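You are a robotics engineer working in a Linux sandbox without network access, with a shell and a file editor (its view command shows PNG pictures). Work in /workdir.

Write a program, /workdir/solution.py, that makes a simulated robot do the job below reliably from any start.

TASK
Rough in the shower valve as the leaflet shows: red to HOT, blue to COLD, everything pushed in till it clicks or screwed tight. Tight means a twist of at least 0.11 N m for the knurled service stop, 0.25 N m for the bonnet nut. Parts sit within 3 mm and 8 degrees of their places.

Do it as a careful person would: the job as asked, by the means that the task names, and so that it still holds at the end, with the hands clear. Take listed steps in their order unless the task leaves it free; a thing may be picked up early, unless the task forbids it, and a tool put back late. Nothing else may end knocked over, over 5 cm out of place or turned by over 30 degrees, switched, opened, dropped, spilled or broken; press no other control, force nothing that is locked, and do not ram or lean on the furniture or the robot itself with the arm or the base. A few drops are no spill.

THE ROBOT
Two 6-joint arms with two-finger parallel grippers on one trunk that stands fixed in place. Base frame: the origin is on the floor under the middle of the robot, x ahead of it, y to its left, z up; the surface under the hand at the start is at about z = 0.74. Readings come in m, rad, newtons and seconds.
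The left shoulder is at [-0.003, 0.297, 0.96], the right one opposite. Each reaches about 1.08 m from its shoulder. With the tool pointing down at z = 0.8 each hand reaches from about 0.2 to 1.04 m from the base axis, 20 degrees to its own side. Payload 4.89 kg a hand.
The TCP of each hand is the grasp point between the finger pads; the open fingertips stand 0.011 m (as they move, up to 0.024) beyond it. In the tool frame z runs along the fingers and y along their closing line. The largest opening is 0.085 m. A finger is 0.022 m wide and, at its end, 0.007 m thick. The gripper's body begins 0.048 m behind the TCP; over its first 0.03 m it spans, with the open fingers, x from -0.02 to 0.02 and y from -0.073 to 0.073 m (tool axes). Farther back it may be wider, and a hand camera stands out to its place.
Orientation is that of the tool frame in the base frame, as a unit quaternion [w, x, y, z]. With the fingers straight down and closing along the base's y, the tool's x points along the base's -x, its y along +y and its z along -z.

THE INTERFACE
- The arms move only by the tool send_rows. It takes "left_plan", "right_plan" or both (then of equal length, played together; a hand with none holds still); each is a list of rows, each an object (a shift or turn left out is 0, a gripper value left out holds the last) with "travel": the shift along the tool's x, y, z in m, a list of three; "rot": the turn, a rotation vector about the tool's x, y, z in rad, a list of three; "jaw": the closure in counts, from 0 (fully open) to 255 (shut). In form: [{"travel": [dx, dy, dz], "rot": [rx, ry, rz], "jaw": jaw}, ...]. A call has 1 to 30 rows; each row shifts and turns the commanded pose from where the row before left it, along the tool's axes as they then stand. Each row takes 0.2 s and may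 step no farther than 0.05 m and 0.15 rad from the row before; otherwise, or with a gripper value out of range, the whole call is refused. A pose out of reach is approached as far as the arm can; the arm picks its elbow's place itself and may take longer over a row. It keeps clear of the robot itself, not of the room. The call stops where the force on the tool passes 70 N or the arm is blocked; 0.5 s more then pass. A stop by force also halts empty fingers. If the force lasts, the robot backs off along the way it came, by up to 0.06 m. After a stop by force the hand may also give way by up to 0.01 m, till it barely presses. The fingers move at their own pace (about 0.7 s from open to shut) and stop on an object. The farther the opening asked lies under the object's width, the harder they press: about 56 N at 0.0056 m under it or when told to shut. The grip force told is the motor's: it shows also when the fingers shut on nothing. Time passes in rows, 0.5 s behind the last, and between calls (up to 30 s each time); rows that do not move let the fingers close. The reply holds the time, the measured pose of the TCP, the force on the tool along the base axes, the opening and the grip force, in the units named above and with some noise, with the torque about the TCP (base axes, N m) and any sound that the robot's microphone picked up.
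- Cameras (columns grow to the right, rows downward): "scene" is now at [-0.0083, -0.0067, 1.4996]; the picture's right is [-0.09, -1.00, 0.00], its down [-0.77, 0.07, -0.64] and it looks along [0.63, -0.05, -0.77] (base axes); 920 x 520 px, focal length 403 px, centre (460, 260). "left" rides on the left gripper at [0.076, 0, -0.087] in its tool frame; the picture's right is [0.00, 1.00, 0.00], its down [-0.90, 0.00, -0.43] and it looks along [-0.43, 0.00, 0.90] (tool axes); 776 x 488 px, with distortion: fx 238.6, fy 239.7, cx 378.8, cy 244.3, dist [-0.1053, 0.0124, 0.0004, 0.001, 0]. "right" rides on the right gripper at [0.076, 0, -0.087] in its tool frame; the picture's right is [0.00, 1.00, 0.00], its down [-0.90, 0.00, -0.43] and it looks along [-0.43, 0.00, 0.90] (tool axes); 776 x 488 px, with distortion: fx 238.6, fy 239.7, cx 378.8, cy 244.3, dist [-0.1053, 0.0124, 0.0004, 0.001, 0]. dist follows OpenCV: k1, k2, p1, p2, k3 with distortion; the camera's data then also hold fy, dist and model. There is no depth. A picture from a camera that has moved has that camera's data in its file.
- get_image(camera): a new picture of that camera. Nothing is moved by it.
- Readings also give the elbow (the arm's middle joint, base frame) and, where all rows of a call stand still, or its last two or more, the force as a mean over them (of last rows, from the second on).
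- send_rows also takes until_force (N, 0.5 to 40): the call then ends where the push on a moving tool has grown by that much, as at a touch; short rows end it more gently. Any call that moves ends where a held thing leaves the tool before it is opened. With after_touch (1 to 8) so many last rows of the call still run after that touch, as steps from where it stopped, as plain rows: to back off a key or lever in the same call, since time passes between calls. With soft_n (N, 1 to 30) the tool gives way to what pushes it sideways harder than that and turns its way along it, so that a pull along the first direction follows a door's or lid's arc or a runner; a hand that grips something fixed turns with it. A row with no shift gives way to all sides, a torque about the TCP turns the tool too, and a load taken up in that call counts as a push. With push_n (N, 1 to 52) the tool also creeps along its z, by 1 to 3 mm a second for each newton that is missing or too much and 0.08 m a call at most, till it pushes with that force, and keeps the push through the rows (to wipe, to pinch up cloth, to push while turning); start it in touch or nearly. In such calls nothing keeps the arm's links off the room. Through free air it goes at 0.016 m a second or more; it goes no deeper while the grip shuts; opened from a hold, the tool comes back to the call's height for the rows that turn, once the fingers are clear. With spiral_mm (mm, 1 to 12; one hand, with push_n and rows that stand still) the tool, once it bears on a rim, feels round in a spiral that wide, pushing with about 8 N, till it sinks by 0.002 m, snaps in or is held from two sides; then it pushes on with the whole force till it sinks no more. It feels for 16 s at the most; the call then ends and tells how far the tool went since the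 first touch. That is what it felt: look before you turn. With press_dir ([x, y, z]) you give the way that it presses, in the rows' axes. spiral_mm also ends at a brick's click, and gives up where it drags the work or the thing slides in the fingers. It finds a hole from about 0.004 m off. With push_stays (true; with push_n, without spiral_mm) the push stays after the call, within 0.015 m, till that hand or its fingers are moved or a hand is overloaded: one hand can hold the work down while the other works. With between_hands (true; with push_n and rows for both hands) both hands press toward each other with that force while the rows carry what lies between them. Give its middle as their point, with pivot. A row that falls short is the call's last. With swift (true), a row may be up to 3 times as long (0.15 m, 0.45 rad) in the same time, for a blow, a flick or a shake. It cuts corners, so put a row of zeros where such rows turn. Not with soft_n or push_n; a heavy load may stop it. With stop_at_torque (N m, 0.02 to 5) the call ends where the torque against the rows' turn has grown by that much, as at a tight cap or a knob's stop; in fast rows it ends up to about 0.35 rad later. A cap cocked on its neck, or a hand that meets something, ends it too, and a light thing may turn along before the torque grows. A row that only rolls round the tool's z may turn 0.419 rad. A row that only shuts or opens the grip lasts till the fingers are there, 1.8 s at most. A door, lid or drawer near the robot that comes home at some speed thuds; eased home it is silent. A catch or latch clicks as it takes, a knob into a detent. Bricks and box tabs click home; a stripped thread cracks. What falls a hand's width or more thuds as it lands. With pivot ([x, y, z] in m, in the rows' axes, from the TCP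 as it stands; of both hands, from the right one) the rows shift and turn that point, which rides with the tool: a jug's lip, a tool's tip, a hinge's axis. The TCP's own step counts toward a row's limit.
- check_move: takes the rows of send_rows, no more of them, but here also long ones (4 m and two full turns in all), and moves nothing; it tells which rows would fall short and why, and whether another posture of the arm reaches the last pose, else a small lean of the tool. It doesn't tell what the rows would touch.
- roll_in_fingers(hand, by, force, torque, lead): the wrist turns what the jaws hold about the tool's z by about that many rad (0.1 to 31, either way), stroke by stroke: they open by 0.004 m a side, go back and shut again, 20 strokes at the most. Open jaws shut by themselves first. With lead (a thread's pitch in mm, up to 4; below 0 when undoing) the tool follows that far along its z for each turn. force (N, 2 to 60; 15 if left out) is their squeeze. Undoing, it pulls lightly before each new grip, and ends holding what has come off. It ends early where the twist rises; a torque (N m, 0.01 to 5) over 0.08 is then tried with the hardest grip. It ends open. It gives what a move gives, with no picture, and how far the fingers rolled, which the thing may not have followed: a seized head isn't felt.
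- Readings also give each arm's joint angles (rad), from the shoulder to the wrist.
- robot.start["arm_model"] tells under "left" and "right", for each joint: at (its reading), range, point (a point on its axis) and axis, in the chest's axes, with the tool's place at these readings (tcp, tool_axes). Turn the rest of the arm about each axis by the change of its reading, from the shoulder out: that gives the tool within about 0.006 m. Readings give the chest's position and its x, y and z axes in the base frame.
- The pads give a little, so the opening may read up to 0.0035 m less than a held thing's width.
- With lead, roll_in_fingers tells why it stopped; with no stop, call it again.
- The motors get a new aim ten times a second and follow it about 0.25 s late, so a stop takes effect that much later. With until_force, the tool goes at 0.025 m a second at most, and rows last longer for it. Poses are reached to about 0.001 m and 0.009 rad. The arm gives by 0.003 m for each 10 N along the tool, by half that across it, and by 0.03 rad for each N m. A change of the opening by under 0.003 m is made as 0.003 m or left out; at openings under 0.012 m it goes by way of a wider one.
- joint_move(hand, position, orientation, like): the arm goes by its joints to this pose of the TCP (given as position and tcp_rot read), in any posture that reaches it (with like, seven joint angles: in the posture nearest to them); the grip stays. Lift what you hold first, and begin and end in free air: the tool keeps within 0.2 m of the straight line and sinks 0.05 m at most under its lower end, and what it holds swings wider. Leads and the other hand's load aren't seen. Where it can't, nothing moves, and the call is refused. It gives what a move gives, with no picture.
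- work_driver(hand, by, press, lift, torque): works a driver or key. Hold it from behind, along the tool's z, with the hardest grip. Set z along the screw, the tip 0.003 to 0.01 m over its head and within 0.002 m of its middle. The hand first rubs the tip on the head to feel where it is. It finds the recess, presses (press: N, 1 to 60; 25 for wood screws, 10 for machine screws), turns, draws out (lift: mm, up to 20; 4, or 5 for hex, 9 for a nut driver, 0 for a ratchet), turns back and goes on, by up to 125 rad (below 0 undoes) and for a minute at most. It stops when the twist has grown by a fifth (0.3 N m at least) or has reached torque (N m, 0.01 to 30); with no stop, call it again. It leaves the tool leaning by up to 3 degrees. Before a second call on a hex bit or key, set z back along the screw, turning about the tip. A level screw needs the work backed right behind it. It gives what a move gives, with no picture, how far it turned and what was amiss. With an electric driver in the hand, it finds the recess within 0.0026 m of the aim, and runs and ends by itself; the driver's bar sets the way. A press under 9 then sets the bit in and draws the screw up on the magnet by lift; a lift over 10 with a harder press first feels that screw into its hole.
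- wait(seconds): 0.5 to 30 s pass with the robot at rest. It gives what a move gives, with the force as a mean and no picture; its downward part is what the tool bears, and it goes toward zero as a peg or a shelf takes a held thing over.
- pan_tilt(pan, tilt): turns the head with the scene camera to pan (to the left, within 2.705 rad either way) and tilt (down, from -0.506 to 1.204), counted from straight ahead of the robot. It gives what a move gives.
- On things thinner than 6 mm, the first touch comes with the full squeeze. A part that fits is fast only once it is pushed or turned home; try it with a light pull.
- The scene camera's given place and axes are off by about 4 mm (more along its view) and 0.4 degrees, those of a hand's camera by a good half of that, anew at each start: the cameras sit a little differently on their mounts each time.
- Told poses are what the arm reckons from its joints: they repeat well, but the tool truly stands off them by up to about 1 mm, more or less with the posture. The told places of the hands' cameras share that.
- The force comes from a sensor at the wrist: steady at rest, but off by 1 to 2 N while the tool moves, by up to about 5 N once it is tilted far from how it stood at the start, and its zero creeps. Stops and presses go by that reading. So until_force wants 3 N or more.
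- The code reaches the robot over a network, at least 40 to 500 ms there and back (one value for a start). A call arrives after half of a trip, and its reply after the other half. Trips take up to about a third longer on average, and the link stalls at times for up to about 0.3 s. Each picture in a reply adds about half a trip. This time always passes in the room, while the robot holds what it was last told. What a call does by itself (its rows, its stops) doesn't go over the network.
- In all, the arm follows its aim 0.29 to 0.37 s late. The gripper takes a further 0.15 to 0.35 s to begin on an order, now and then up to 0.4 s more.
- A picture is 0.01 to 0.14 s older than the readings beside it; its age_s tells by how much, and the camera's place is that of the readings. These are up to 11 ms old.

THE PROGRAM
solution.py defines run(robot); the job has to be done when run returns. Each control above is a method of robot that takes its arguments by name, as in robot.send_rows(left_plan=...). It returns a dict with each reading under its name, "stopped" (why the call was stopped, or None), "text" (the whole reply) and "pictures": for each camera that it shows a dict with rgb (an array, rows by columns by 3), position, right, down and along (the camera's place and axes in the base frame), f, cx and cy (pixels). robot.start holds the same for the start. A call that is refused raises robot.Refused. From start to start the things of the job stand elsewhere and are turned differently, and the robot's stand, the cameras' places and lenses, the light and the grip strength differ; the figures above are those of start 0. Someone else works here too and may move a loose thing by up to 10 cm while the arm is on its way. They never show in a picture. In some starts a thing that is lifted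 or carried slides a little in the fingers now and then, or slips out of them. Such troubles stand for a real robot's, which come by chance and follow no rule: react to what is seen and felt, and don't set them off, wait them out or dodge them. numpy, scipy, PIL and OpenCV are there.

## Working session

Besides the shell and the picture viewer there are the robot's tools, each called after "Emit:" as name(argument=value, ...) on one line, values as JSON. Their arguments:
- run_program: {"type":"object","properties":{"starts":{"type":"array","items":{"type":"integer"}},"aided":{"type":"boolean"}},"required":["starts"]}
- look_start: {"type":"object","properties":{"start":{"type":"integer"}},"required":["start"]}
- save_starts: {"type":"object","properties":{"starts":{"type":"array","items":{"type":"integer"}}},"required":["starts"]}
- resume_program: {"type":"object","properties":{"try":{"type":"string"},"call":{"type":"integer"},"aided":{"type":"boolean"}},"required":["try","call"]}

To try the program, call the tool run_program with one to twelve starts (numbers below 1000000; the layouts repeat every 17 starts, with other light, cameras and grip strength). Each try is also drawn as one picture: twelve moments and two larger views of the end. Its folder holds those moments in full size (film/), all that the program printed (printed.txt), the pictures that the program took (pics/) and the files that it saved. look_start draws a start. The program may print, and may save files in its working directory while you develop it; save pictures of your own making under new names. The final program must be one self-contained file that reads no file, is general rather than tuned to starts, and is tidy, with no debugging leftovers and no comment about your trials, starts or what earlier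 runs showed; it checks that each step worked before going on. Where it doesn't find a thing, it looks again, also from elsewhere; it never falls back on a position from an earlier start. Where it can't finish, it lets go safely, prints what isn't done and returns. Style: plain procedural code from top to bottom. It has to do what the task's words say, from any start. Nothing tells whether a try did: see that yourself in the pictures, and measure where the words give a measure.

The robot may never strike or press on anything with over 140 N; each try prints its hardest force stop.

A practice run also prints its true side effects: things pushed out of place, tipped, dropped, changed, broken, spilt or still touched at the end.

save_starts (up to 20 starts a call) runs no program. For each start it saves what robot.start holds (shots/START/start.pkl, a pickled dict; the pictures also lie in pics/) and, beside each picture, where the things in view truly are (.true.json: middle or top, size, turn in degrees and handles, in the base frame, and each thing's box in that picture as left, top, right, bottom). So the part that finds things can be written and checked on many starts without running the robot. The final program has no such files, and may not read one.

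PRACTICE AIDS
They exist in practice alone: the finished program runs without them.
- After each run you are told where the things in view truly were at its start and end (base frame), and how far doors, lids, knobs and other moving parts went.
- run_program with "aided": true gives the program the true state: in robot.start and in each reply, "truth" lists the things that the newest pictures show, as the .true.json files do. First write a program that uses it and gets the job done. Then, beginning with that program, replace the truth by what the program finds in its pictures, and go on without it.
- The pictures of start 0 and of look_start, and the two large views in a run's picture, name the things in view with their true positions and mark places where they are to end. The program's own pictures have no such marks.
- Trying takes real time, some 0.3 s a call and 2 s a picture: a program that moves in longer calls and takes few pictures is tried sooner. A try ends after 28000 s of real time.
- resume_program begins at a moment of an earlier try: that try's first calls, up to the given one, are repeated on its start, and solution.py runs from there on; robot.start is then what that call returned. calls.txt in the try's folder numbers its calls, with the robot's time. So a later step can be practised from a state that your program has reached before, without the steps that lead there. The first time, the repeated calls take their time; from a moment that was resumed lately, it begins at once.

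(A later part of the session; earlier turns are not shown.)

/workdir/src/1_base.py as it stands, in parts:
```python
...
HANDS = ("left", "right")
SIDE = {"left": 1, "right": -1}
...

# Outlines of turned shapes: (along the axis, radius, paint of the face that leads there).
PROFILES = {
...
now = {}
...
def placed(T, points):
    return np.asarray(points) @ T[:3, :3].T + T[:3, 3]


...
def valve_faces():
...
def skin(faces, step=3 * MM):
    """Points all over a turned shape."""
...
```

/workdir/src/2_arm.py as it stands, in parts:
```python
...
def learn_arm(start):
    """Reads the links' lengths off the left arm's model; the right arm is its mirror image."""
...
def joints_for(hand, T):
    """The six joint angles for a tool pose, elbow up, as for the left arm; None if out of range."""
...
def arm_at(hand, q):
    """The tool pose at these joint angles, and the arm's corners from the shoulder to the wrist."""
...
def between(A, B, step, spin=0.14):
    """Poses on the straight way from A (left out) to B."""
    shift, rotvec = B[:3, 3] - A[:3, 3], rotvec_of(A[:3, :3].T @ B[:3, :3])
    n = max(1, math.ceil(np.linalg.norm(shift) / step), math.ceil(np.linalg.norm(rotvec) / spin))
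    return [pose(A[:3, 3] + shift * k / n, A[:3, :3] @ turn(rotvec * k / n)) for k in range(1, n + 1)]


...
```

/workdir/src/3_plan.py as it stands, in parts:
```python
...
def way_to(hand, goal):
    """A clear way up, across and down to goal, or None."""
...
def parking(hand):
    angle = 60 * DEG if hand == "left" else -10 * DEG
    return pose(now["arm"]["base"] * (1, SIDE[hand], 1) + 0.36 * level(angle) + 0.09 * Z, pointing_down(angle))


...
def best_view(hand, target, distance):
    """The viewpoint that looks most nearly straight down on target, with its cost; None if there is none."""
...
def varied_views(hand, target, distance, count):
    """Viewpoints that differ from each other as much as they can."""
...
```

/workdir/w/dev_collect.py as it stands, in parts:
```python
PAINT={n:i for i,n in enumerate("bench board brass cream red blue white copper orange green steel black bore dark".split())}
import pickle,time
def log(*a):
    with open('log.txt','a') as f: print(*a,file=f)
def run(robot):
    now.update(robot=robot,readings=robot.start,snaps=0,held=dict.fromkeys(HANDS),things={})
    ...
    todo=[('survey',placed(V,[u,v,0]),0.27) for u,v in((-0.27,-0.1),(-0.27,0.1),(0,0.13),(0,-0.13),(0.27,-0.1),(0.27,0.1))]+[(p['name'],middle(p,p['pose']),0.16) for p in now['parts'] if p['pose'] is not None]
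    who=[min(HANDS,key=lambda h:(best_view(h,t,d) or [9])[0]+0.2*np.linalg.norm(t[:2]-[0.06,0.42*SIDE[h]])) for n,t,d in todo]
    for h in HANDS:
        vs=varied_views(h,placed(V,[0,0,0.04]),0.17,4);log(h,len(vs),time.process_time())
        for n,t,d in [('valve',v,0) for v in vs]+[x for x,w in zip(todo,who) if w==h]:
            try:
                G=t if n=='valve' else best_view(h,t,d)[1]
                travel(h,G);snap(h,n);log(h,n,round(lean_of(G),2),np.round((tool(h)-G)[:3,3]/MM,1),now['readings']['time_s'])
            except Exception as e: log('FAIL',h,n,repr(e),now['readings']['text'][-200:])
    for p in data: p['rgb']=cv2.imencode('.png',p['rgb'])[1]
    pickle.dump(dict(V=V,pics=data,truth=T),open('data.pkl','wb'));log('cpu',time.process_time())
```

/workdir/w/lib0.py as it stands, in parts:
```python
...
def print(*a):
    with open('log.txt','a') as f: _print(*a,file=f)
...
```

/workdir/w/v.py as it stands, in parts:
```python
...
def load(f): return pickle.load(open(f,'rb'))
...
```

```bash
cd /workdir && cat w/fit.py w/v.py w/m.py; cat w/geo2.py
```

```text
import numpy as np, cv2
from scipy.spatial.transform import Rotation as Rot
from scipy.optimize import least_squares
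from v import proj, norm_xy, axes, corrected, load, grid, facing, ortho, onplane
UP=np.array([0,0,1.])
def unit(v): v=np.asarray(v,float); return v/np.linalg.norm(v,axis=-1,keepdims=True)
def rv(v): return Rot.from_rotvec(np.array(v,float)).as_matrix()
COL=dict(bench=(135,122,98),board=(190,135,95),brass=(165,128,48),cream=(205,185,135),red=(175,45,40),blue=(65,105,185),white=(210,208,200),
 copper=(160,85,45),orange=(230,110,45),green=(60,140,85),steel=(130,130,132),black=(58,58,60),bore=(60,42,14),dark=(20,20,18))
def turned(profile,o=(0,0,0),a=(0,0,1)):
    """profile: s,r,colour (colour of the face that leads up to this point)"""
    F=[]
    for (s0,r0,_),(s1,r1,c) in zip(profile,profile[1:]):
        F.append([*np.array(o)/1000,*a,s0/1000,r0/1000,(s1-s0 or 0.01)/1000,(r1-r0)/1000,*COL[c]])
    return np.array(F)
def cast(F,eye,d):
    w=eye-F[:,:3];a=F[:,3:6];s0,r0,ds,dr=F[:,6:10].T
    se=(w*a).sum(1);da=d@a.T
    m=r0*ds+(se-s0)*dr
    A=ds**2*(1-da**2)-(dr*da)**2;B=ds**2*(d@w.T-se*da)-m*dr*da;C=ds**2*((w*w).sum(1)-se**2)-m*m
    with np.errstate(all='ignore'):
        q=np.sqrt(B*B-A*C);t=np.stack([(-B-q)/A,(-B+q)/A]);f=(se+t*da-s0)/ds
        t=np.where((f>=0)&(f<=1)&(t>0),t,9).min(0)
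    return np.where(t.min(1)<9,t.argmin(1),-1),t.min(1)
def outline(F,eye,ground,step):
    P=[];T=[];seen=set()
    for f in F:
        o,a=f[:3],f[3:6];s0,r0,ds,dr=f[6:10]
        w=eye-o;se=w@a;rho=np.linalg.norm(w-se*a)+1e-9;e1=(w-se*a)/rho;e2=np.cross(a,e1)
        r=r0+dr
        if r>1e-4:
            th=np.linspace(0,2*np.pi,int(2*np.pi*r/step)+4,endpoint=False)[:,None]
            P.append(o+(s0+ds)*a+r*(np.cos(th)*e1+np.sin(th)*e2));T.append(np.cos(th)*e2-np.sin(th)*e1)
        c=(r0+(se-s0)*dr/ds)/rho
        if abs(ds)>step and abs(c)<1:
            n=int(abs(ds)/step);k=(np.arange(n)[:,None]+0.5)/n
            for sg in (1,-1):
                e=c*e1+sg*np.sqrt(1-c*c)*e2
                P.append(o+(s0+k*ds)*a+(r0+k*dr)*e);T.append(np.tile(unit(ds*a+dr*e),(n,1)))
    P=np.vstack(P);T=np.vstack(T);d=P-eye;dist=np.linalg.norm(d,axis=1)
    N=unit(np.cross(T,d))
    (i,ti),(j,tj)=cast(F,eye,unit(d-1e-4*N)),cast(F,eye,unit(d+1e-4*N))
    keep=(i!=j)&(abs(np.minimum(ti,tj)-dist)<0.004)
    C=np.vstack([F[:,10:],COL[ground]])
    i,j=cast(F,eye,unit(d-7e-4*N)[keep])[0],cast(F,eye,unit(d+7e-4*N)[keep])[0]
    return P[keep],N[keep],C[i],C[j],abs(ti-tj)[keep]
def tone(rgb):
    l=np.log(np.asarray(rgb,np.float32)+12)
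    return np.stack([0.35*l.mean(-1),l[...,0]-l[...,1],0.8*(l[...,1]-l[...,2])],-1)
def find_edges(pic,P,N,c0,c1,reach):
    uv=proj(pic,P);n=proj(pic,P+1e-4*N)-uv
    tg=unit(proj(pic,P+1e-4*unit(np.cross(N,P-pic['position'])))-uv);n=unit(n-tg*(n*tg).sum(1,keepdims=True))
    k=np.arange(-reach-2,reach+2.01,0.5)
    prof=0
    for s in (-1,0,1):
        xy=((uv+s*tg)[:,None]+k[None,:,None]*n[:,None]).astype(np.float32)
        prof=prof+cv2.remap(pic['rgb'].astype(np.float32),xy[...,0],xy[...,1],cv2.INTER_LINEAR)/3
    t=tone(prof);d=t[:,6:]-t[:,:-6];kk=k[3:-3]
    want=tone(c1)-tone(c0);size=np.linalg.norm(want,axis=1)
    sc=np.where(size[:,None]>0.02,(d*want[:,None]).sum(2)/(size[:,None]+1e-9),abs(d[...,0]))
    b=(sc*(1-0.3*(kk/reach)**2))[:,1:-1].argmax(1)+1;r=np.arange(len(P))
    # sub-pixel: centroid of the colour change round the chosen step
    g=np.diff(prof,axis=1);idx=np.clip(b[:,None]+np.arange(-1,7),0,g.shape[1]-1)
    w=np.maximum((g[r[:,None],idx]*(prof[r,b+6]-prof[r,b])[:,None]).sum(2),0)**3+1e-9
    off=(w*(k[idx]+0.25)).sum(1)/w.sum(1)
    H,W=pic['rgb'].shape[:2]
    inside=(uv[:,0]>reach+3)&(uv[:,0]<W-reach-4)&(uv[:,1]>reach+3)&(uv[:,1]<275)
    return uv+off[:,None]*n,n,sc[r,b],size,inside
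def draw(pic,Ps,c,half,n):
    im=facing(pic,c,half,n).copy()
    c=np.array(c,float);d=unit(c-pic['position']);r=unit(np.cross(d,UP) if abs(d[2])<0.95 else np.cross(d,[1,0,0]));dn=np.cross(d,r)
    D=Ps-pic['position'];D=D/(D@d)[:,None]*np.linalg.norm(c-pic['position'])
    for x,y in zip(D@r,D@dn):
        x=int(round((x/half+1)/2*(n-1)));y=int(round((y/half+1)/2*(n-1)))
        if 0<=x<n and 0<=y<n: im[y,x]=(0,255,255)
    return im
def rect(u0,u1,v0,v1,z,cin,cout,step=2):
    P=[];N=[]
    for v,s in((v0,-1),(v1,1)):
        for u in np.linspace(u0+2,u1-2,int((u1-u0)/step)): P.append([u,v,z]);N.append([0,s,0])
    for u,s in((u0,-1),(u1,1)):
        for v in np.linspace(v0+2,v1-2,int((v1-v0)/step)): P.append([u,v,z]);N.append([s,0,0])
    n=len(P);return np.array(P)/1000,np.array(N,float),np.tile(COL[cin],(n,1)),np.tile(COL[cout],(n,1)),np.ones(n)
import numpy as np, cv2, pickle, sys
def proj(pic,P):
    P=np.asarray(P,float)-pic['position']
    z=P@pic['along'];x=P@pic['right']/z;y=P@pic['down']/z
    if 'dist' in pic:
        k1,k2,p1,p2,k3=pic['dist'];r2=x*x+y*y;g=1+k1*r2+k2*r2*r2
        x,y=x*g+2*p1*x*y+p2*(r2+2*x*x),y*g+p1*(r2+2*y*y)+2*p2*x*y
    return np.stack([pic['f']*x+pic['cx'],pic.get('fy',pic['f'])*y+pic['cy']],-1)
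def facing(pic,c,half,n,up=(0,0,1)):
    c=np.array(c,float);d=c-pic['position'];d/=np.linalg.norm(d)
    r=np.cross(d,up) if abs(d[2])<0.95 else np.cross(d,[1,0,0]);r/=np.linalg.norm(r);dn=np.cross(d,r)
    g=np.linspace(-half,half,n);P=c+g[None,:,None]*r+g[:,None,None]*dn
    uv=proj(pic,P).astype(np.float32)
    return cv2.remap(pic['rgb'],uv[...,0],uv[...,1],cv2.INTER_CUBIC)
def load(f): return pickle.load(open(f,'rb'))
def grid(ims,cols,out='/workdir/w/a.png'):
    h=max(i.shape[0] for i in ims);w=max(i.shape[1] for i in ims)
    W=np.zeros((h*((len(ims)+cols-1)//cols),w*min(cols,len(ims)),3),np.uint8)
    for i,im in enumerate(ims): W[i//cols*h:i//cols*h+im.shape[0],i%cols*w:i%cols*w+im.shape[1]]=im
    cv2.imwrite(out,W[...,::-1]);print(W.shape)
from scipy.spatial.transform import Rotation as Rot
from scipy.optimize import least_squares
np.set_printoptions(suppress=True,precision=4,linewidth=160)
def norm_xy(pic,uv):
    K=np.array([[pic['f'],0,pic['cx']],[0,pic.get('fy',pic['f']),pic['cy']],[0,0,1]])
    return cv2.undistortPointsIter(np.asarray(uv,float).reshape(-1,1,2),K,pic.get('dist',np.zeros(5)),None,None,(1,50,0))[:,0]
def axes(pic): return np.c_[pic['right'],pic['down'],pic['along']]
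def corrected(pic,c):
    A=axes(pic);q=dict(pic);q['position']=pic['position']+A@c[:3];A=A@Rot.from_rotvec(c[3:6]).as_matrix()
    q['right'],q['down'],q['along']=A.T;return q
def onplane(pic,xy,z):
    d=np.c_[xy,np.ones(len(xy))]@axes(pic).T
    return pic['position']+d*((z-pic['position'][2])/d[:,2])[:,None]
def ortho(pic,c,half,res,z,yaw=0,half2=None):
    g=np.arange(-half,half,res);g2=g if half2 is None else np.arange(-half2,half2,res);ex=np.array([np.cos(yaw),np.sin(yaw),0]);ey=np.array([np.sin(yaw),-np.cos(yaw),0])
    P=np.array([c[0],c[1],z])+g[None,:,None]*ex+g2[:,None,None]*ey
    uv=proj(pic,P).astype(np.float32)
    D=P-pic['position'];uv[(D@pic['along'])<0.4*np.linalg.norm(D,axis=-1)]=-9
    return cv2.remap(pic['rgb'],uv[...,0],uv[...,1],cv2.INTER_CUBIC),uv
def table_matches(pics,z=0.74):
    O=[];sift=cv2.SIFT_create(contrastThreshold=0.02)
    for pic in pics:
        c=onplane(pic,np.array([[0,-0.4]]),z)[0]
        im,uv=ortho(pic,c,0.2,0.0005,z)
        g=np.log(im.astype(np.float32).mean(2)+10);g=np.clip(128+400*(g-cv2.GaussianBlur(g,(0,0),15)),0,255).astype(np.uint8)
        m=((uv[...,0]>10)&(uv[...,0]<766)&(uv[...,1]>10)&(uv[...,1]<265)).astype(np.uint8)
        kp,de=sift.detectAndCompute(g,cv2.erode(m,np.ones((31,31))))
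        pt=np.array([k.pt for k in kp]);W=np.c_[c[0]-0.2+pt[:,0]*0.0005,c[1]+0.2-pt[:,1]*0.0005,np.full(len(pt),z)]
        O.append((W,de,norm_xy(pic,proj(pic,W))))
    M=[]
    for i in range(len(O)):
        for j in range(i):
            ms=cv2.BFMatcher(crossCheck=True).match(O[i][1],O[j][1])
            a=np.array([m.queryIdx for m in ms]);b=np.array([m.trainIdx for m in ms])
            k=np.linalg.norm(O[i][0][a]-O[j][0][b],axis=1)<0.009
            if k.sum()>8: M.append((i,j,O[i][2][a[k]],O[j][2][b[k]]))
    return M
import sys
from PIL import Image
# usage: m.py out cols scale crop(l,t,r,b or -) files...
out,cols,sc,crop=sys.argv[1],int(sys.argv[2]),float(sys.argv[3]),sys.argv[4]
ims=[]
for f in sys.argv[5:]:
    c=crop
    if ':' in f: f,c=f.split(':')
    im=Image.open(f).convert('RGB')
    if c!='-': im=im.crop(tuple(map(int,c.split(','))))
    ims.append(im.resize((int(im.width*sc),int(im.height*sc)),Image.BICUBIC if sc>1 else Image.LANCZOS))
w=max(i.width for i in ims);h=max(i.height for i in ims)
W=Image.new('RGB',(w*min(cols,len(ims)),h*((len(ims)+cols-1)//cols)))
for i,im in enumerate(ims): W.paste(im,((i%cols)*w,(i//cols)*h))
W.save(out);print(W.size)
from fit import *
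import glob
c0=np.load('cal003b.npy')[:6]
B,W_='brass','white'
PR={
'tailb-77':[(0,0,B),(0,4.5,B),(1.5,6,B),(14,6,B),(14,7.5,'blue'),(18,7.5,'blue'),(24,7.5,'copper'),(104.5,7.5,'blue'),(106,6.1,'blue'),(106,0,'blue')],
'riserc45':[(0,0,B),(0,4.5,B),(1.5,6,B),(14,6,B),(14,7.9,'copper'),(103,7.9,'copper'),(113,3,'copper'),(113,0,'copper')],
'plugb-111':[(0,0,B),(0,4.5,B),(1.5,6,B),(14,6,B),(14,11.5,'orange'),(38.5,11.5,'orange'),(40,10,'orange'),(40,0,'orange')],
'stopk-46':[(0,0,B),(0,4.5,B),(1.5,6,B),(13,6,B),(13,10.3,'steel'),(28,10.3,'steel'),(29,9.3,'steel'),(29,0,'steel')],
'capb-21':[(18,0,'dark'),(18,7.9,'dark'),(2,7.9,'dark'),(0,9.9,W_),(0,12,W_),(4.5,12,W_),(26.5,12,'blue'),(28,10.5,'blue'),(28,0,'blue')],
'nutb-56':[(13,12,B),(13,23,'dark'),(0,23,'dark'),(0,26.3,B),(17,26.3,B),(17,12,B),(13,12,B)],
'ringl-177':[(0,4.9,B),(0,11.3,'green'),(16,11.3,'green'),(16,6.4,'green'),(14.5,4.9,'green'),(0,4.9,'dark')],
'cartridgev-3':[(0,0,W_),(0,16.5,W_),(1.5,18,W_),(40,18,W_),(40,11.5,W_),(54,11.5,W_),(54,4.5,W_),(79,4.5,B),(80,3.5,B),(80,0,B)],
'guardp120':[(0,0,B),(0,44,'black'),(2,44,'black'),(2,30,'black'),(18,30,'black'),(18,18,'black'),(57,18,'black'),(57,0,'black')],
}
PR['stopk16']=PR['stopk-46']
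ims=[]
for n,pr in PR.items():
    pics=[corrected(load(f'../runs/003_start0/{n}_{s}.pkl'),c0) for s in('top','side')]
    t=[t for t in pics[0]['truth'] if t['name'].split()[-1]+t['name'][0]+str(int(t['yaw']))==n][0]
    R=rv([0,0,np.radians(t['yaw'])])@rv([np.radians(t['tilt']),0,0]);L=max(p[0] for p in pr)/1000
    o=np.array(t['centre'])-R[:,2]*L/2
    if t['tilt']==0:o[2]=0.74
    for reach in (6,4,3,2):
        Sk=np.array(sorted({p[0] for p in pr}),float);Rk=np.array(sorted({p[1] for p in pr}),float);obs=[]
        for q in pics:
            P,N,a,b,dz=outline(turned(pr),(q['position']-o)@R,'bench',0.001)
            e,nn,sc,size,ins=find_edges(q,P@R.T+o,N@R.T,a,b,reach);k=ins&(sc>0.04)&((size>0.02)|(dz>0.003))
            obs.append((q,P[k],(P*[1,1,0]/r[:,None])[k],abs(P[k,2:]*1000-Sk).argmin(1),abs(r[k,None]*1000-Rk).argmin(1),e[k],nn[k]))
        def res(x):
            R1=rv([0,0,x[3]/100])@R;o1=o+x[:3]/1000;ds=x[4:4+len(Sk)];dr=x[4+len(Sk):]
            return np.r_[np.concatenate([((proj(q,(P+E*dr[ir,None]/1000+UP*ds[i_s,None]/1000)@R1.T+o1)-e)*nn).sum(1) for q,P,E,i_s,ir,e,nn in obs]),x[:4]*0.05,x[4:]*0.7,ds[0]*30,x[2]*30*(t['tilt']==0)]
        s=least_squares(res,np.zeros(4+len(Sk)+len(Rk)),loss='soft_l1',f_scale=0.4);x=s.x
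        R=rv([0,0,x[3]/100])@R;o=o+x[:3]/1000
        ms=dict(zip(Sk,Sk+x[4:4+len(Sk)]));mr=dict(zip(Rk,Rk+x[4+len(Sk):]));pr=[(round(float(ms[a]),1),round(float(mr[b]),1),c) for a,b,c in pr]
    print(n,np.round((o+R[:,2]*L/2-t['centre'])*1000,1),round(np.median(abs(s.fun)),2),[p[:2] for p in pr])
    if n[:3] in('nut','car','gua','ris','cap','tai'):
        q=pics[n[:3] not in('ris','tai')];P=outline(turned(pr),(q['position']-o)@R,'bench',0.0005)[0]
        ims.append(draw(q,P@R.T+o,o+R[:,2]*L/2,max(t['size'])*0.6,420))
grid(ims,3)
```

```bash
cd /workdir && ls runs/011_start3; cat runs/011_start3/log.txt | cut -c1-250 | tail -40; grep -n -i "reach\|stop" runs/011_start3/calls.txt | cut -c1-300 | head; head -5 runs/011_start3/calls.txt | cut -c1-300
```

```text
calls.txt
data.pkl
film
film.png
log.txt
pics
printed.txt
solution.py
True
True
left 4 3.022005625
left valve 0.35 [-0.6 -0.  -0.1] 22.0
left valve 0.0 [ 0. -0. -0.] 25.8
left valve 0.35 [-0.3 -0.4  0.5] 31.7
left valve 0.61 [-0.5 -0.1 -0.4] 36.9
left survey 0.0 [-0.7 -1.   0.2] 40.2
left survey 0.0 [-0.3 -0.5  0.3] 43.0
left survey 0.35 [-0.1 -0.1 -0.3] 48.8
left survey 0.0 [-0.2 -0.9 -0.6] 52.0
left survey 0.0 [-0.5 -0.1 -0.6] 55.5
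left survey 0.0 [-0.6  0.2 -0.6] 58.8
left service stop at COLD 0.0 [-0.4 -1.  -0.9] 63.4
left service stop at HOT 0.35 [-0.9 -0.3 -1.4] 66.3
left valve cartridge 0.0 [-0.3 -0.3 -1.4] 69.5
left bonnet nut 0.35 [-0.6 -0.4 -0.8] 73.4
left limit ring 0.61 [-0.7 -0.3 -0.7] 80.3
left red supply tail 0.0 [-0.7 -0.5 -0.5] 83.4
left blue supply tail 0.0 [-1.  -1.1 -0.7] 87.2
left blue test cap 0.0 [-1.  -0.8 -0.6] 89.7
left red test cap 0.0 [-0.7 -0.2 -1. ] 95.2
left blanking plug 0.35 [-1.1 -1.  -1.1] 106.4
left copper riser 0.0 [-1.3 -1.2 -1.6] 110.7
left plaster guard 0.0 [-0.6 -0.9 -2. ] 119.0
right 4 5.730824619
FAIL right valve RuntimeError('the right hand was stopped on its way') t joints allow a turn about the tool's z of: [4.887, -1.047]
chest position: [0.0001, 0.0, 0.9599]
chest axes: [[1.0, 0.0001, 0.0], [-0.0001, 1.0, 0.0], [0.0, 0.0, 1.0]]
head pan, tilt: [0.513, 0.935]
right valve 0.35 [-0.2  0.   1.8] 132.8
FAIL right valve RuntimeError('the right hand was stopped on its way') t joints allow a turn about the tool's z of: [2.443, -3.665]
chest position: [0.0001, 0.0, 0.9599]
chest axes: [[1.0, 0.0, 0.0], [0.0, 1.0, -0.0001], [0.0, 0.0001, 1.0]]
head pan, tilt: [0.513, 0.935]
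right valve 0.35 [-0.2  0.7  0.3] 141.5
cpu 6.405599307
1 3.3 s send_rows
2 4.9 s send_rows
3 9.5 s send_rows
4 11.1 s send_rows
5 11.2 s get_image
```

View /workdir/start0/pics/000_scene.png

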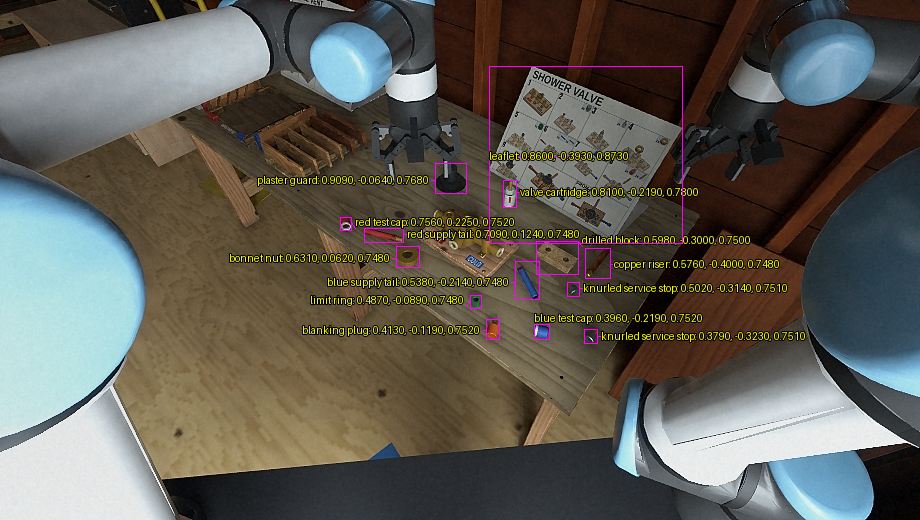

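```bash
cd /workdir && cat > w/dev_log.py <<'EOF'

import pickle,time
def log(*a):
    with open('log.txt','a') as f: print(*a,file=f)
_call=call
def call(control,**a):
    r=_call(control,**a)
    odd=[l for l in r['text'].splitlines() if not l.startswith(('left_','right_','time_s','chest','head pan')) and 'joints allow' not in l and l.strip()]
    if odd and control!='get_image': log('   ',round(now['readings']['time_s'],1),control,' | '.join(odd)[:400])
    return r
EOF
python - <<'EOF'
import re
s=open('/workdir/w/dev_collect.py').read()
s=s.replace("""import pickle,time
def log(*a):
    with open('log.txt','a') as f: print(*a,file=f)
""","").replace(",now['readings']['text'][-200:]","")
s=s.replace("PAINT={n:i for i,n in enumerate(\"bench board brass cream red blue white copper orange green steel black bore dark\".split())}\n","")
open('/workdir/w/dev_collect.py','w').write(s)
s=open('/workdir/src/1_base.py').read()
s=s.replace("# Outlines of turned shapes",'''COLOURS = {"bench": (135, 122, 98), "board": (190, 135, 95), "brass": (165, 128, 48), "cream": (205, 185, 135),
           "red": (175, 45, 40), "blue": (65, 105, 185), "white": (210, 208, 200), "copper": (160, 85, 45),
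           "orange": (230, 110, 45), "green": (60, 140, 85), "steel": (130, 130, 132), "black": (58, 58, 60),
           "bore": (60, 42, 14), "dark": (20, 20, 18)}
PAINT = {name: index for index, name in enumerate(COLOURS)}

# Outlines of turned shapes''')
open('/workdir/src/1_base.py','w').write(s)
EOF
cat src/1_base.py src/2_arm.py src/3_plan.py w/dev_log.py w/dev_collect.py > solution.py
```

```text
(no output)
```

Emit:
run_program(starts=[20,17,18,19], aided=true)

```text
start 20: the program ran to its end; ended at 157 s after 58 calls; force stops 0; side effects: none; picture: runs/012_start20/film.png
truly, at the start (base frame, m): valve cartridge middle [0.576, 0.461, 0.78], turned -163.0 degrees; red supply tail middle [0.477, 0.575, 0.748], turned 178.0 degrees; red test cap middle [0.361, 0.742, 0.752], turned 155.0 degrees; knurled service stop middle [0.542, 0.311, 0.751], turned 50.0 degrees; blue supply tail middle [0.454, 0.17, 0.748], turned 23.0 degrees; blue test cap middle [0.383, 0.073, 0.752], turned 3.0 degrees; knurled service stop middle [0.315, 0.346, 0.751], turned -49.0 degrees; copper riser middle [0.655, 0.124, 0.748], turned 130.0 degrees; blanking plug middle [0.283, 0.265, 0.752], turned -68.0 degrees; bonnet nut middle [0.292, 0.553, 0.748], turned -113.0 degrees; limit ring middle [0.33, 0.433, 0.748], turned 0.0 degrees; plaster guard middle [0.518, 0.715, 0.768], turned 37.0 degrees; drilled block middle [0.535, 0.21, 0.75], turned -90.0 degrees
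truly, at the end (base frame, m): valve cartridge middle [0.576, 0.461, 0.78], turned -163.0 degrees; red supply tail middle [0.477, 0.575, 0.748], turned 178.0 degrees; red test cap middle [0.361, 0.742, 0.752], turned 155.0 degrees; knurled service stop middle [0.542, 0.311, 0.751], turned 50.0 degrees; blue supply tail middle [0.454, 0.17, 0.748], turned 23.0 degrees; blue test cap middle [0.383, 0.073, 0.752], turned 3.0 degrees; knurled service stop middle [0.315, 0.346, 0.751], turned -49.0 degrees; copper riser middle [0.655, 0.124, 0.748], turned 130.0 degrees; blanking plug middle [0.283, 0.265, 0.752], turned -68.0 degrees; bonnet nut middle [0.292, 0.553, 0.748], turned -113.0 degrees; limit ring middle [0.33, 0.433, 0.748], turned 0.0 degrees; plaster guard middle [0.518, 0.715, 0.768], turned 37.0 degrees; drilled block middle [0.535, 0.21, 0.75], turned -90.0 degrees; leaflet middle [0.757, 0.492, 0.873], turned -103.0 degrees

start 17: the program ran to its end; ended at 160 s after 61 calls; force stops 0; side effects: none; picture: runs/012_start17/film.png
truly, at the start (base frame, m): valve cartridge middle [0.81, -0.219, 0.78], turned -3.0 degrees; red supply tail middle [0.709, 0.124, 0.748], turned 157.0 degrees; red test cap middle [0.756, 0.225, 0.752], turned 102.0 degrees; knurled service stop middle [0.379, -0.323, 0.751], turned -46.0 degrees; blue supply tail middle [0.538, -0.214, 0.748], turned -77.0 degrees; blue test cap middle [0.396, -0.219, 0.752], turned -21.0 degrees; knurled service stop middle [0.502, -0.314, 0.751], turned 16.0 degrees; copper riser middle [0.576, -0.4, 0.748], turned 45.0 degrees; blanking plug middle [0.413, -0.119, 0.752], turned -111.0 degrees; bonnet nut middle [0.631, 0.062, 0.748], turned -56.0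 degrees; limit ring middle [0.487, -0.089, 0.748], turned -177.0 degrees; plaster guard middle [0.909, -0.064, 0.768], turned 120.0 degrees; drilled block middle [0.598, -0.3, 0.75], turned -135.0 degrees; leaflet middle [0.86, -0.393, 0.873], turned -139.0 degrees
truly, at the end (base frame, m): valve cartridge middle [0.81, -0.219, 0.78], turned -3.0 degrees; red supply tail middle [0.709, 0.124, 0.748], turned 157.0 degrees; red test cap middle [0.756, 0.225, 0.752], turned 102.0 degrees; blue supply tail middle [0.538, -0.214, 0.748], turned -77.0 degrees; blue test cap middle [0.396, -0.219, 0.752], turned -21.0 degrees; blanking plug middle [0.413, -0.119, 0.752], turned -111.0 degrees; bonnet nut middle [0.631, 0.062, 0.748], turned -56.0 degrees; limit ring middle [0.487, -0.089, 0.748], turned -177.0 degrees; plaster guard middle [0.909, -0.064, 0.768], turned 120.0 degrees; leaflet middle [0.86, -0.393, 0.873], turned -139.0 degrees; drilled block middle [0.598, -0.3, 0.75], turned -135.0 degrees

start 18: the program ran to its end; ended at 189 s after 70 calls; force stops 0; side effects: none; picture: runs/012_start18/film.png
truly, at the start (base frame, m): valve cartridge middle [0.56, -0.169, 0.78], turned -30.0 degrees; red supply tail middle [0.77, 0.118, 0.748], turned 164.0 degrees; red test cap middle [0.818, 0.245, 0.752], turned 154.0 degrees; knurled service stop middle [0.888, 0.0, 0.751], turned -13.0 degrees; blue supply tail middle [0.478, -0.074, 0.748], turned -36.0 degrees; blue test cap middle [0.423, -0.193, 0.752], turned -46.0 degrees; knurled service stop middle [0.48, -0.227, 0.751], turned 141.0 degrees; copper riser middle [0.659, -0.392, 0.748], turned 70.0 degrees; blanking plug middle [0.546, -0.001, 0.752], turned -108.0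 degrees; bonnet nut middle [0.81, 0.037, 0.748], turned -66.0 degrees; limit ring middle [0.827, -0.123, 0.748], turned 18.0 degrees; plaster guard middle [0.933, 0.123, 0.768], turned -126.0 degrees; drilled block middle [0.633, -0.265, 0.75], turned -135.0 degrees
truly, at the end (base frame, m): valve cartridge middle [0.56, -0.169, 0.78], turned -30.0 degrees; red supply tail middle [0.77, 0.118, 0.748], turned 164.0 degrees; red test cap middle [0.818, 0.245, 0.752], turned 154.0 degrees; knurled service stop middle [0.888, 0.0, 0.751], turned -13.0 degrees; blue supply tail middle [0.478, -0.074, 0.748], turned -36.0 degrees; blue test cap middle [0.423, -0.193, 0.752], turned -46.0 degrees; knurled service stop middle [0.48, -0.227, 0.751], turned 141.0 degrees; copper riser middle [0.659, -0.392, 0.748], turned 70.0 degrees; blanking plug middle [0.546, -0.001, 0.752], turned -108.0 degrees; bonnet nut middle [0.81, 0.037, 0.748], turned -66.0 degrees; limit ring middle [0.827, -0.123, 0.748], turned 18.0 degrees; plaster guard middle [0.933, 0.123, 0.768], turned -126.0 degrees; drilled block middle [0.633, -0.265, 0.75], turned -135.0 degrees; leaflet middle [0.973, -0.238, 0.873], turned -142.0 degrees

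start 19: the program ran to its end; ended at 198 s after 70 calls; force stops 0; side effects: none; picture: runs/012_start19/film.png
truly, at the start (base frame, m): valve cartridge middle [0.768, -0.201, 0.78], turned 36.0 degrees; red supply tail middle [0.706, 0.104, 0.748], turned 163.0 degrees; red test cap middle [0.797, 0.275, 0.752], turned 112.0 degrees; knurled service stop middle [0.76, -0.118, 0.751], turned -112.0 degrees; blue supply tail middle [0.522, -0.212, 0.748], turned -25.0 degrees; blue test cap middle [0.534, -0.101, 0.752], turned -51.0 degrees; knurled service stop middle [0.704, -0.304, 0.751], turned -81.0 degrees; copper riser middle [0.433, -0.294, 0.748], turned 69.0 degrees; blanking plug middle [0.583, -0.143, 0.752], turned -147.0 degrees; bonnet nut middle [0.563, 0.002, 0.748], turned -70.0 degrees; limit ring middle [0.787, 0.166, 0.748], turned -8.0 degrees; plaster guard middle [0.862, 0.074, 0.768], turned 176.0 degrees; drilled block middle [0.633, -0.265, 0.75], turned -135.0 degrees
truly, at the end (base frame, m): valve cartridge middle [0.768, -0.201, 0.78], turned 36.0 degrees; red supply tail middle [0.706, 0.104, 0.748], turned 163.0 degrees; red test cap middle [0.797, 0.275, 0.752], turned 112.0 degrees; knurled service stop middle [0.76, -0.118, 0.751], turned -112.0 degrees; blue supply tail middle [0.522, -0.212, 0.748], turned -25.0 degrees; blue test cap middle [0.534, -0.101, 0.752], turned -51.0 degrees; knurled service stop middle [0.704, -0.304, 0.751], turned -81.0 degrees; copper riser middle [0.433, -0.294, 0.748], turned 69.0 degrees; blanking plug middle [0.583, -0.143, 0.752], turned -147.0 degrees; bonnet nut middle [0.563, 0.002, 0.748], turned -70.0 degrees; limit ring middle [0.787, 0.166, 0.748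], turned -8.0 degrees; plaster guard middle [0.862, 0.074, 0.768], turned 176.0 degrees; drilled block middle [0.633, -0.265, 0.75], turned -135.0 degrees
```

```bash
cd /workdir; for d in runs/012*; do echo $d; grep -E "^   |FAIL|missing|cpu" $d/log.txt | cut -c1-330; done
```

```text
runs/012_start17
    28.0 send_rows left hand out of reach, approached as far as the arm can: row 14 (row 14: joint 3 at its end (1 is at the shoulder); short by 0.007 m and 0.105 rad)
FAIL left valve RuntimeError('the left hand was stopped on its way')
    39.6 send_rows left hand out of reach, approached as far as the arm can: row 10 (row 10: joint 3 at its end (1 is at the shoulder); short by 0.017 m and 0.052 rad)
FAIL left survey RuntimeError('the left hand was stopped on its way')
    159.8 send_rows right hand out of reach, approached as far as the arm can: row 17 (row 17: joint 3 at its end (1 is at the shoulder); short by 0.009 m and 0.035 rad)
FAIL right plaster guard RuntimeError('the right hand was stopped on its way')
cpu 8.204239139
runs/012_start18
    28.2 send_rows left hand out of reach, approached as far as the arm can: row 14 (row 14: joint 3 at its end (1 is at the shoulder); short by 0.005 m and 0.052 rad)
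FAIL left valve RuntimeError('the left hand was stopped on its way')
    43.2 send_rows left hand out of reach, approached as far as the arm can: row 11 (row 11: joint 3 at its end (1 is at the shoulder); short by 0.021 m and 0.0 rad)
FAIL left survey RuntimeError('the left hand was stopped on its way')
cpu 8.071739877
runs/012_start19
    29.4 send_rows left hand out of reach, approached as far as the arm can: row 14 (row 14: joint 3 at its end (1 is at the shoulder); short by 0.005 m and 0.07 rad)
FAIL left valve RuntimeError('the left hand was stopped on its way')
    45.9 send_rows left hand out of reach, approached as far as the arm can: row 11 (row 11: joint 3 at its end (1 is at the shoulder); short by 0.019 m and 0.0 rad)
FAIL left survey RuntimeError('the left hand was stopped on its way')
cpu 8.287790819
runs/012_start20
    143.3 send_rows right hand out of reach, approached as far as the arm can: row 24 (row 24: joint 3 at its end (1 is at the shoulder); short by 0.032 m and 0.087 rad)
FAIL right valve RuntimeError('the right hand was stopped on its way')
    151.5 send_rows right hand out of reach, approached as far as the arm can: row 13 (row 13: joint 3 at its end (1 is at the shoulder); short by 0.004 m and 0.122 rad)
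FAIL right valve RuntimeError('the right hand was stopped on its way')
cpu 7.35174831
```

```bash
cd /workdir && cat > w/t1.py <<'EOF'
import sys,pickle
exec(''.join(open(f'src/{n}.py').read() for n in('1_base','2_arm','3_plan')))
np.set_printoptions(suppress=True,precision=3,linewidth=160)
st=pickle.load(open('shots/0/start.pkl','rb'));learn_arm(st)
print(st['arm_model']['left']['range'],now['arm'])
for n in (17,18,20):
  D=pickle.load(open(f'runs/012_start{n}/data.pkl','rb'));V=D['V']
  now.update(readings=dict(st),held=dict.fromkeys(HANDS),things={},parts=[],valve={h:V for h in HANDS});now['valve skin']=skin(valve_faces())
  now['parked arm']={};now['aim']={}
  for h in HANDS:
    T,c=arm_at(h,joints_for(h,parking(h)));c=np.vstack([c,T[:3,3]])
    now['parked arm'][h]=np.vstack([np.linspace(a,b,5) for a,b in zip(c,c[1:])]);now['aim'][h]=parking(h);now['readings'][h+'_gripper_width']=0.04
  h='right' if n==20 else 'left'
  print(n)
  for p in D['pics']:
    if p['cam']==h and p['tag'] in('valve','survey'): print(p['tag'],joints_for(h,p['tool']))
  for G in varied_views(h,placed(V,[0,0,0.04]),0.17,4): print('plan',joints_for(h,G))
EOF
python w/t1.py
```

```text
[[-2.96706, 2.96706], [-1.65806, 1.95477], [0.0, 0.0], [0.03491, 2.86234], [-1.15192, 4.76475], [-2.96706, 2.96706], [-3.05433, 3.05433]] {'base': array([0.06, 0.42, 0.96]), 'upper': np.float64(0.44474502807788646), 'fore': np.float64(0.3919934820886694), 'across': np.float64(0.1270591200976931), 'wrist': np.float64(0.14144719862902905), 'tool': np.float64(0.14200017605622892), 'offset': np.float64(0.134002)}
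17
valve [ 0.559  0.791  1.534  2.321  1.573 -2.58 ]
valve [0.495 0.933 1.235 2.162 1.574 0.495]
valve [0.315 0.884 1.72  2.818 1.001 1.952]
survey [0.103 0.712 1.5   2.212 1.571 1.677]
plan [ 0.56   0.791  1.537  2.329  1.571 -2.582]
plan [ 0.691  1.161  0.792  1.533  2.029 -0.781]
plan [0.494 0.932 1.241 2.173 1.571 0.494]
plan [0.313 0.887 1.718 2.818 0.994 1.948]
18
valve [ 0.495  0.799  1.523  2.322  1.575 -2.648]
valve [0.438 0.948 1.205 2.15  1.572 0.436]
valve [0.251 0.891 1.672 2.728 0.983 1.866]
survey [0.351 0.525 1.847 2.371 1.573 1.919]
survey [0.053 0.76  1.407 2.168 1.572 1.621]
plan [ 0.495  0.798  1.524  2.321  1.571 -2.646]
plan [ 0.636  1.157  0.809  1.572  2.05  -0.837]
plan [0.437 0.948 1.208 2.155 1.571 0.437]
plan [0.251 0.894 1.674 2.739 0.982 1.874]
20
valve [ 0.981  1.105  0.978  2.376  1.377 -0.56 ]
valve [0.916 0.984 1.355 2.619 1.369 2.517]
plan [ 0.922  1.247  0.463  1.31   1.096 -2.318]
plan [ 0.981  1.107  0.978  2.378  1.379 -0.561]
plan [0.953 1.178 0.723 1.901 1.571 0.953]
plan [0.914 0.985 1.355 2.621 1.36  2.515]
```

```bash
cd /workdir && cat >> w/t1.py <<'EOF'
  G=varied_views(h,placed(V,[0,0,0.04]),0.17,4)
  if n!=20: now['aim'][h]=G[0]
  for goal in [G[1 if n!=20 else 0]]+([best_view(h,placed(V,[0,0.13,0]),0.27)[1],best_view(h,placed(V,[0.27,-0.1,0]),0.27)[1]] if n!=20 else []):
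    w=way_to(h,goal);poses=[now['aim'][h]]
    for T in w: poses+=between(poses[-1],T,0.045)
    for i,T in list(enumerate(poses))[-3:]: print(i,joints_for(h,T),T[:3,3],np.linalg.norm(T[:3,3]-[-0.003,0.297*SIDE[h],0.96]))
    now['aim'][h]=G[3]
EOF
python w/t1.py | grep -v "^valve\|^surv\|^plan"; grep -v "^   " runs/012_start17/log.txt | head -12;  grep -v "^   " runs/012_start18/log.txt | head -12
```

```text
[[-2.96706, 2.96706], [-1.65806, 1.95477], [0.0, 0.0], [0.03491, 2.86234], [-1.15192, 4.76475], [-2.96706, 2.96706], [-3.05433, 3.05433]] {'base': array([0.06, 0.42, 0.96]), 'upper': np.float64(0.44474502807788646), 'fore': np.float64(0.3919934820886694), 'across': np.float64(0.1270591200976931), 'wrist': np.float64(0.14144719862902905), 'tool': np.float64(0.14200017605622892), 'offset': np.float64(0.134002)}
17
17 [ 0.683  1.093  0.817  1.516  2.002 -0.887] [ 0.668 -0.172  0.86 ] 0.8249632095535807
18 [ 0.691  1.114  0.773  1.468  2.029 -0.781] [ 0.669 -0.176  0.86 ] 0.827598235169113
19 [ 0.691  1.161  0.792  1.533  2.029 -0.781] [ 0.669 -0.176  0.817] 0.8338321111078048
14 [0.44  0.608 1.721 2.344 1.53  0.557] [0.617 0.003 0.916] 0.6881511959125584
15 [0.45  0.595 1.722 2.317 1.571 0.45 ] [0.613 0.004 0.92 ] 0.6830407357850616
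16 [0.45  0.595 1.722 2.317 1.571 0.45 ] [0.613 0.004 0.92 ] 0.6830407357850616
14 [0.256 1.289 0.354 1.658 1.53  0.858] [0.955 0.041 0.916] 0.9925490041559062
15 [0.251 1.328 0.255 1.583 1.571 0.775] [0.961 0.05  0.92 ] 0.9963229127725689
16 [0.251 1.328 0.255 1.583 1.571 0.775] [0.961 0.05  0.92 ] 0.9963229127725689
18
17 [ 0.628  1.089  0.835  1.553  2.022 -0.943] [ 0.703 -0.136  0.86 ] 0.8346376294051612
18 [ 0.636  1.109  0.792  1.507  2.05  -0.837] [ 0.704 -0.141  0.86 ] 0.8374240178218875
19 [ 0.636  1.157  0.809  1.572  2.05  -0.837] [ 0.704 -0.141  0.817] 0.8435852869060846
14 [0.373 0.622 1.692 2.327 1.529 0.489] [0.652 0.038 0.916] 0.7060876175582705
15 [0.382 0.61  1.694 2.304 1.571 0.382] [0.648 0.039 0.92 ] 0.7011347959234662
16 [0.382 0.61  1.694 2.304 1.571 0.382] [0.648 0.039 0.92 ] 0.7011347959234662
12 [0.201 1.192 0.558 1.764 1.522 1.776] [0.955 0.094 0.915] 0.9806049027063595
13 [0.196 1.23  0.46  1.69  1.571 1.767] [0.965 0.103 0.92 ] 0.9883349277119082
14 [0.196 1.23  0.46  1.69  1.571 1.767] [0.965 0.103 0.92 ] 0.9883349277119082
20
31 [ 0.874  1.204  0.539  1.355  1.112 -2.255] [0.476 0.385 0.881] 0.8369430477313703
32 [ 0.922  1.247  0.463  1.31   1.096 -2.318] [0.44  0.41  0.876] 0.8385482278996064
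33 [ 0.922  1.247  0.463  1.31   1.096 -2.318] [0.44  0.41  0.876] 0.8385482278996064
True
True
left 4 4.488108521
left valve 0.0 [0.7 0.5 0.6] 24.2
FAIL left valve RuntimeError('the left hand was stopped on its way')
left valve 0.0 [ 0.2 -0.2  0.3] 32.5
left valve 0.61 [-0.9 -0.1  1. ] 36.7
FAIL left survey RuntimeError('the left hand was stopped on its way')
left survey 0.0 [-0.5 -0.   0.1] 42.2
left bonnet nut 0.0 [-0.1  0.1  0.1] 45.0
left red supply tail 0.0 [0.1 0.7 0.2] 47.2
left red test cap 0.0 [0.  0.1 0.1] 49.3
True
True
left 4 4.225830822
left valve 0.0 [ 0.4  0.6 -0.4] 24.2
FAIL left valve RuntimeError('the left hand was stopped on its way')
left valve 0.0 [ 0.2 -0.2  0.2] 32.6
left valve 0.61 [-0.1 -0.2  0.5] 37.0
left survey 0.0 [0.1 0.3 1.1] 39.8
FAIL left survey RuntimeError('the left hand was stopped on its way')
left survey 0.0 [0.3 0.4 0.2] 46.0
left bonnet nut 0.0 [-0.5 -0.6  0.2] 48.8
left red supply tail 0.0 [-0.1 -0.3  0.2] 51.2
```

```bash
cd /workdir && sed -i 's/list(enumerate(poses))\[-3:\]/list(enumerate(poses))[(8 if n!=20 else 20):(16 if n!=20 else 27)]/; s/for n in (17,18,20)/for n in (18,20)/' w/t1.py && python w/t1.py | grep -v "^valve\|^surv\|^plan" | tail -n +2
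```

```text
18
8 [ 0.553  0.916  1.22   1.973  1.768 -1.901] [ 0.685 -0.091  0.861] 0.7966633263511809
9 [ 0.562  0.934  1.177  1.925  1.796 -1.795] [ 0.689 -0.097  0.861] 0.8020712206149723
10 [ 0.57   0.953  1.133  1.878  1.825 -1.688] [ 0.692 -0.102  0.861] 0.8071735110651486
11 [ 0.578  0.972  1.09   1.83   1.853 -1.582] [ 0.694 -0.107  0.86 ] 0.811973874204275
12 [ 0.587  0.991  1.047  1.783  1.881 -1.475] [ 0.697 -0.112  0.86 ] 0.8164759777230371
13 [ 0.595  1.01   1.005  1.736  1.909 -1.369] [ 0.698 -0.117  0.86 ] 0.8206834582844839
14 [ 0.603  1.03   0.962  1.69   1.937 -1.263] [ 0.7   -0.122  0.86 ] 0.8245999001910628
15 [ 0.611  1.049  0.919  1.644  1.966 -1.156] [ 0.701 -0.127  0.86 ] 0.8282288149642991
8 [0.317 0.703 1.686 2.475 1.276 1.128] [0.678 0.033 0.89 ] 0.7340097486394455
9 [0.326 0.688 1.687 2.449 1.318 1.022] [0.674 0.033 0.894] 0.7296282961039724
10 [0.335 0.675 1.687 2.423 1.36  0.915] [0.67  0.034 0.899] 0.725122256464302
11 [0.345 0.661 1.688 2.398 1.402 0.808] [0.666 0.035 0.903] 0.7205034018602502
12 [0.354 0.648 1.689 2.374 1.445 0.702] [0.661 0.036 0.907] 0.7157835214692742
13 [0.364 0.635 1.691 2.35  1.487 0.595] [0.657 0.037 0.911] 0.7109743702493768
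14 [0.373 0.622 1.692 2.327 1.529 0.489] [0.652 0.038 0.916] 0.7060876175582705
15 [0.382 0.61  1.694 2.304 1.571 0.382] [0.648 0.039 0.92 ] 0.7011347959234662
8 [0.219 1.038 0.963 2.073 1.325 1.812] [0.892 0.062 0.895] 0.9280062119437841
9 [0.214 1.076 0.86  1.994 1.374 1.803] [0.911 0.069 0.9  ] 0.9443449837204507
10 [0.21  1.114 0.758 1.916 1.424 1.794] [0.928 0.077 0.905] 0.9585832430330812
11 [0.205 1.153 0.657 1.839 1.473 1.785] [0.943 0.085 0.91 ] 0.9706803260463783
12 [0.201 1.192 0.558 1.764 1.522 1.776] [0.955 0.094 0.915] 0.9806049027063595
13 [0.196 1.23  0.46  1.69  1.571 1.767] [0.965 0.103 0.92 ] 0.9883349277119082
14 [0.196 1.23  0.46  1.69  1.571 1.767] [0.965 0.103 0.92 ] 0.9883349277119082
20
20 [ 0.35   0.72   1.343  1.817  1.28  -1.568] [ 0.698 -0.001  0.943] 0.7609398334960661
21 [ 0.397  0.765  1.273  1.779  1.265 -1.631] [0.692 0.037 0.937] 0.7719697708046497
22 [ 0.445  0.81   1.202  1.74   1.249 -1.693] [0.684 0.076 0.932] 0.7822466418013243
23 [ 0.493  0.854  1.13   1.7    1.234 -1.756] [0.673 0.114 0.926] 0.791741109863012
24 [ 0.54   0.899  1.058  1.659  1.219 -1.818] [0.658 0.152 0.921] 0.8004265797262623
25 [ 0.588  0.943  0.985  1.618  1.203 -1.881] [0.641 0.19  0.915] 0.8082792598292462
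26 [ 0.636  0.987  0.912  1.575  1.188 -1.943] [0.62  0.226 0.909] 0.8152782242076202
```

```bash
cd /workdir && python - <<'EOF'
import pickle,numpy as np
np.set_printoptions(suppress=True,precision=4,linewidth=160)
st=pickle.load(open('shots/0/start.pkl','rb'));m=st['arm_model']['left']
for k in m: print(k,np.array(m[k]))
EOF
grep -n -A22 "def ik" w/lib0.py | head -50
```

```text
at [0.4735 0.3435 0.     1.3729 1.7176 1.5699 0.4746]
range [[-2.9671  2.9671]
 [-1.6581  1.9548]
 [ 0.      0.    ]
 [ 0.0349  2.8623]
 [-1.1519  4.7648]
 [-2.9671  2.9671]
 [-3.0543  3.0543]]
point [[ 0.06    0.42    0.    ]
 [-0.0029  0.2972  0.    ]
 [-0.0029  0.2972  0.    ]
 [ 0.1842  0.3485  0.4002]
 [ 0.5294  0.1717  0.3433]
 [ 0.4715  0.0586  0.3433]
 [ 0.5606  0.0129  0.2434]]
axis [[ 0.      0.     -1.    ]
 [ 0.456   0.89    0.    ]
 [ 0.      0.      0.    ]
 [ 0.456   0.89    0.    ]
 [-0.456  -0.89    0.    ]
 [ 0.89   -0.456   0.0012]
 [-0.0007  0.0013  1.    ]]
slides [False False False False False False False]
tcp [0.5607 0.0127 0.1014]
tool_axes [[-1.     -0.0011 -0.0007]
 [-0.0011  1.     -0.0013]
 [ 0.0007 -0.0013 -1.    ]]
22:def ik(h,p,R):
23-    if h=='right': p=M@p;R=M@R@M
24-    z=R[:,2]
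25-    P=p-0.242*z-[0.06,0.42,0.96]
26-    r=np.hypot(P[0],P[1])
27-    if r<0.2: return None
28-    psi=np.arctan2(P[1],P[0])+np.arcsin(0.134/r)
29-    er=hd(psi);el=np.cross(UP,er)
30-    q6=np.arccos(-z@el); phi=np.arctan2(-z@er,-z[2])
31-    a=np.cos(phi)*er-np.sin(phi)*UP
32-    W=P-0.1*a; u,v=W@er,W[2]
33-    c=(u*u+v*v-0.425**2-0.392**2)/(2*0.425*0.392)
34-    if abs(c)>1: return None
35-    q4=np.arccos(c); q2=np.arctan2(u,v)-np.arctan2(0.392*np.sin(q4),0.425+0.392*c)
36-    q7=np.arctan2(np.cross(z,a)@R[:,0],-a@R[:,0])
37-    return np.array([-psi,q2,0,q4,q2+q4-phi,q6,q7])
38-def ok(h,p,R):
39-    q=ik(h,np.array(p,float),R)
40-    return q is not None and 0.2<q[3]<2.75 and abs(q[6])<2.98 and 0.3<q[5]<2.84 and -1.0<q[4]<4.6
41-def rows_to(h,path,jaw=None,start=None):
42-    p0,R0=start or pose(h); rows=[]
43-    for p,R in path:
44-        row={'travel':(R0.T@(p-p0)).tolist(),'rot':Rot.from_matrix(R0.T@R).as_rotvec().tolist()}
```

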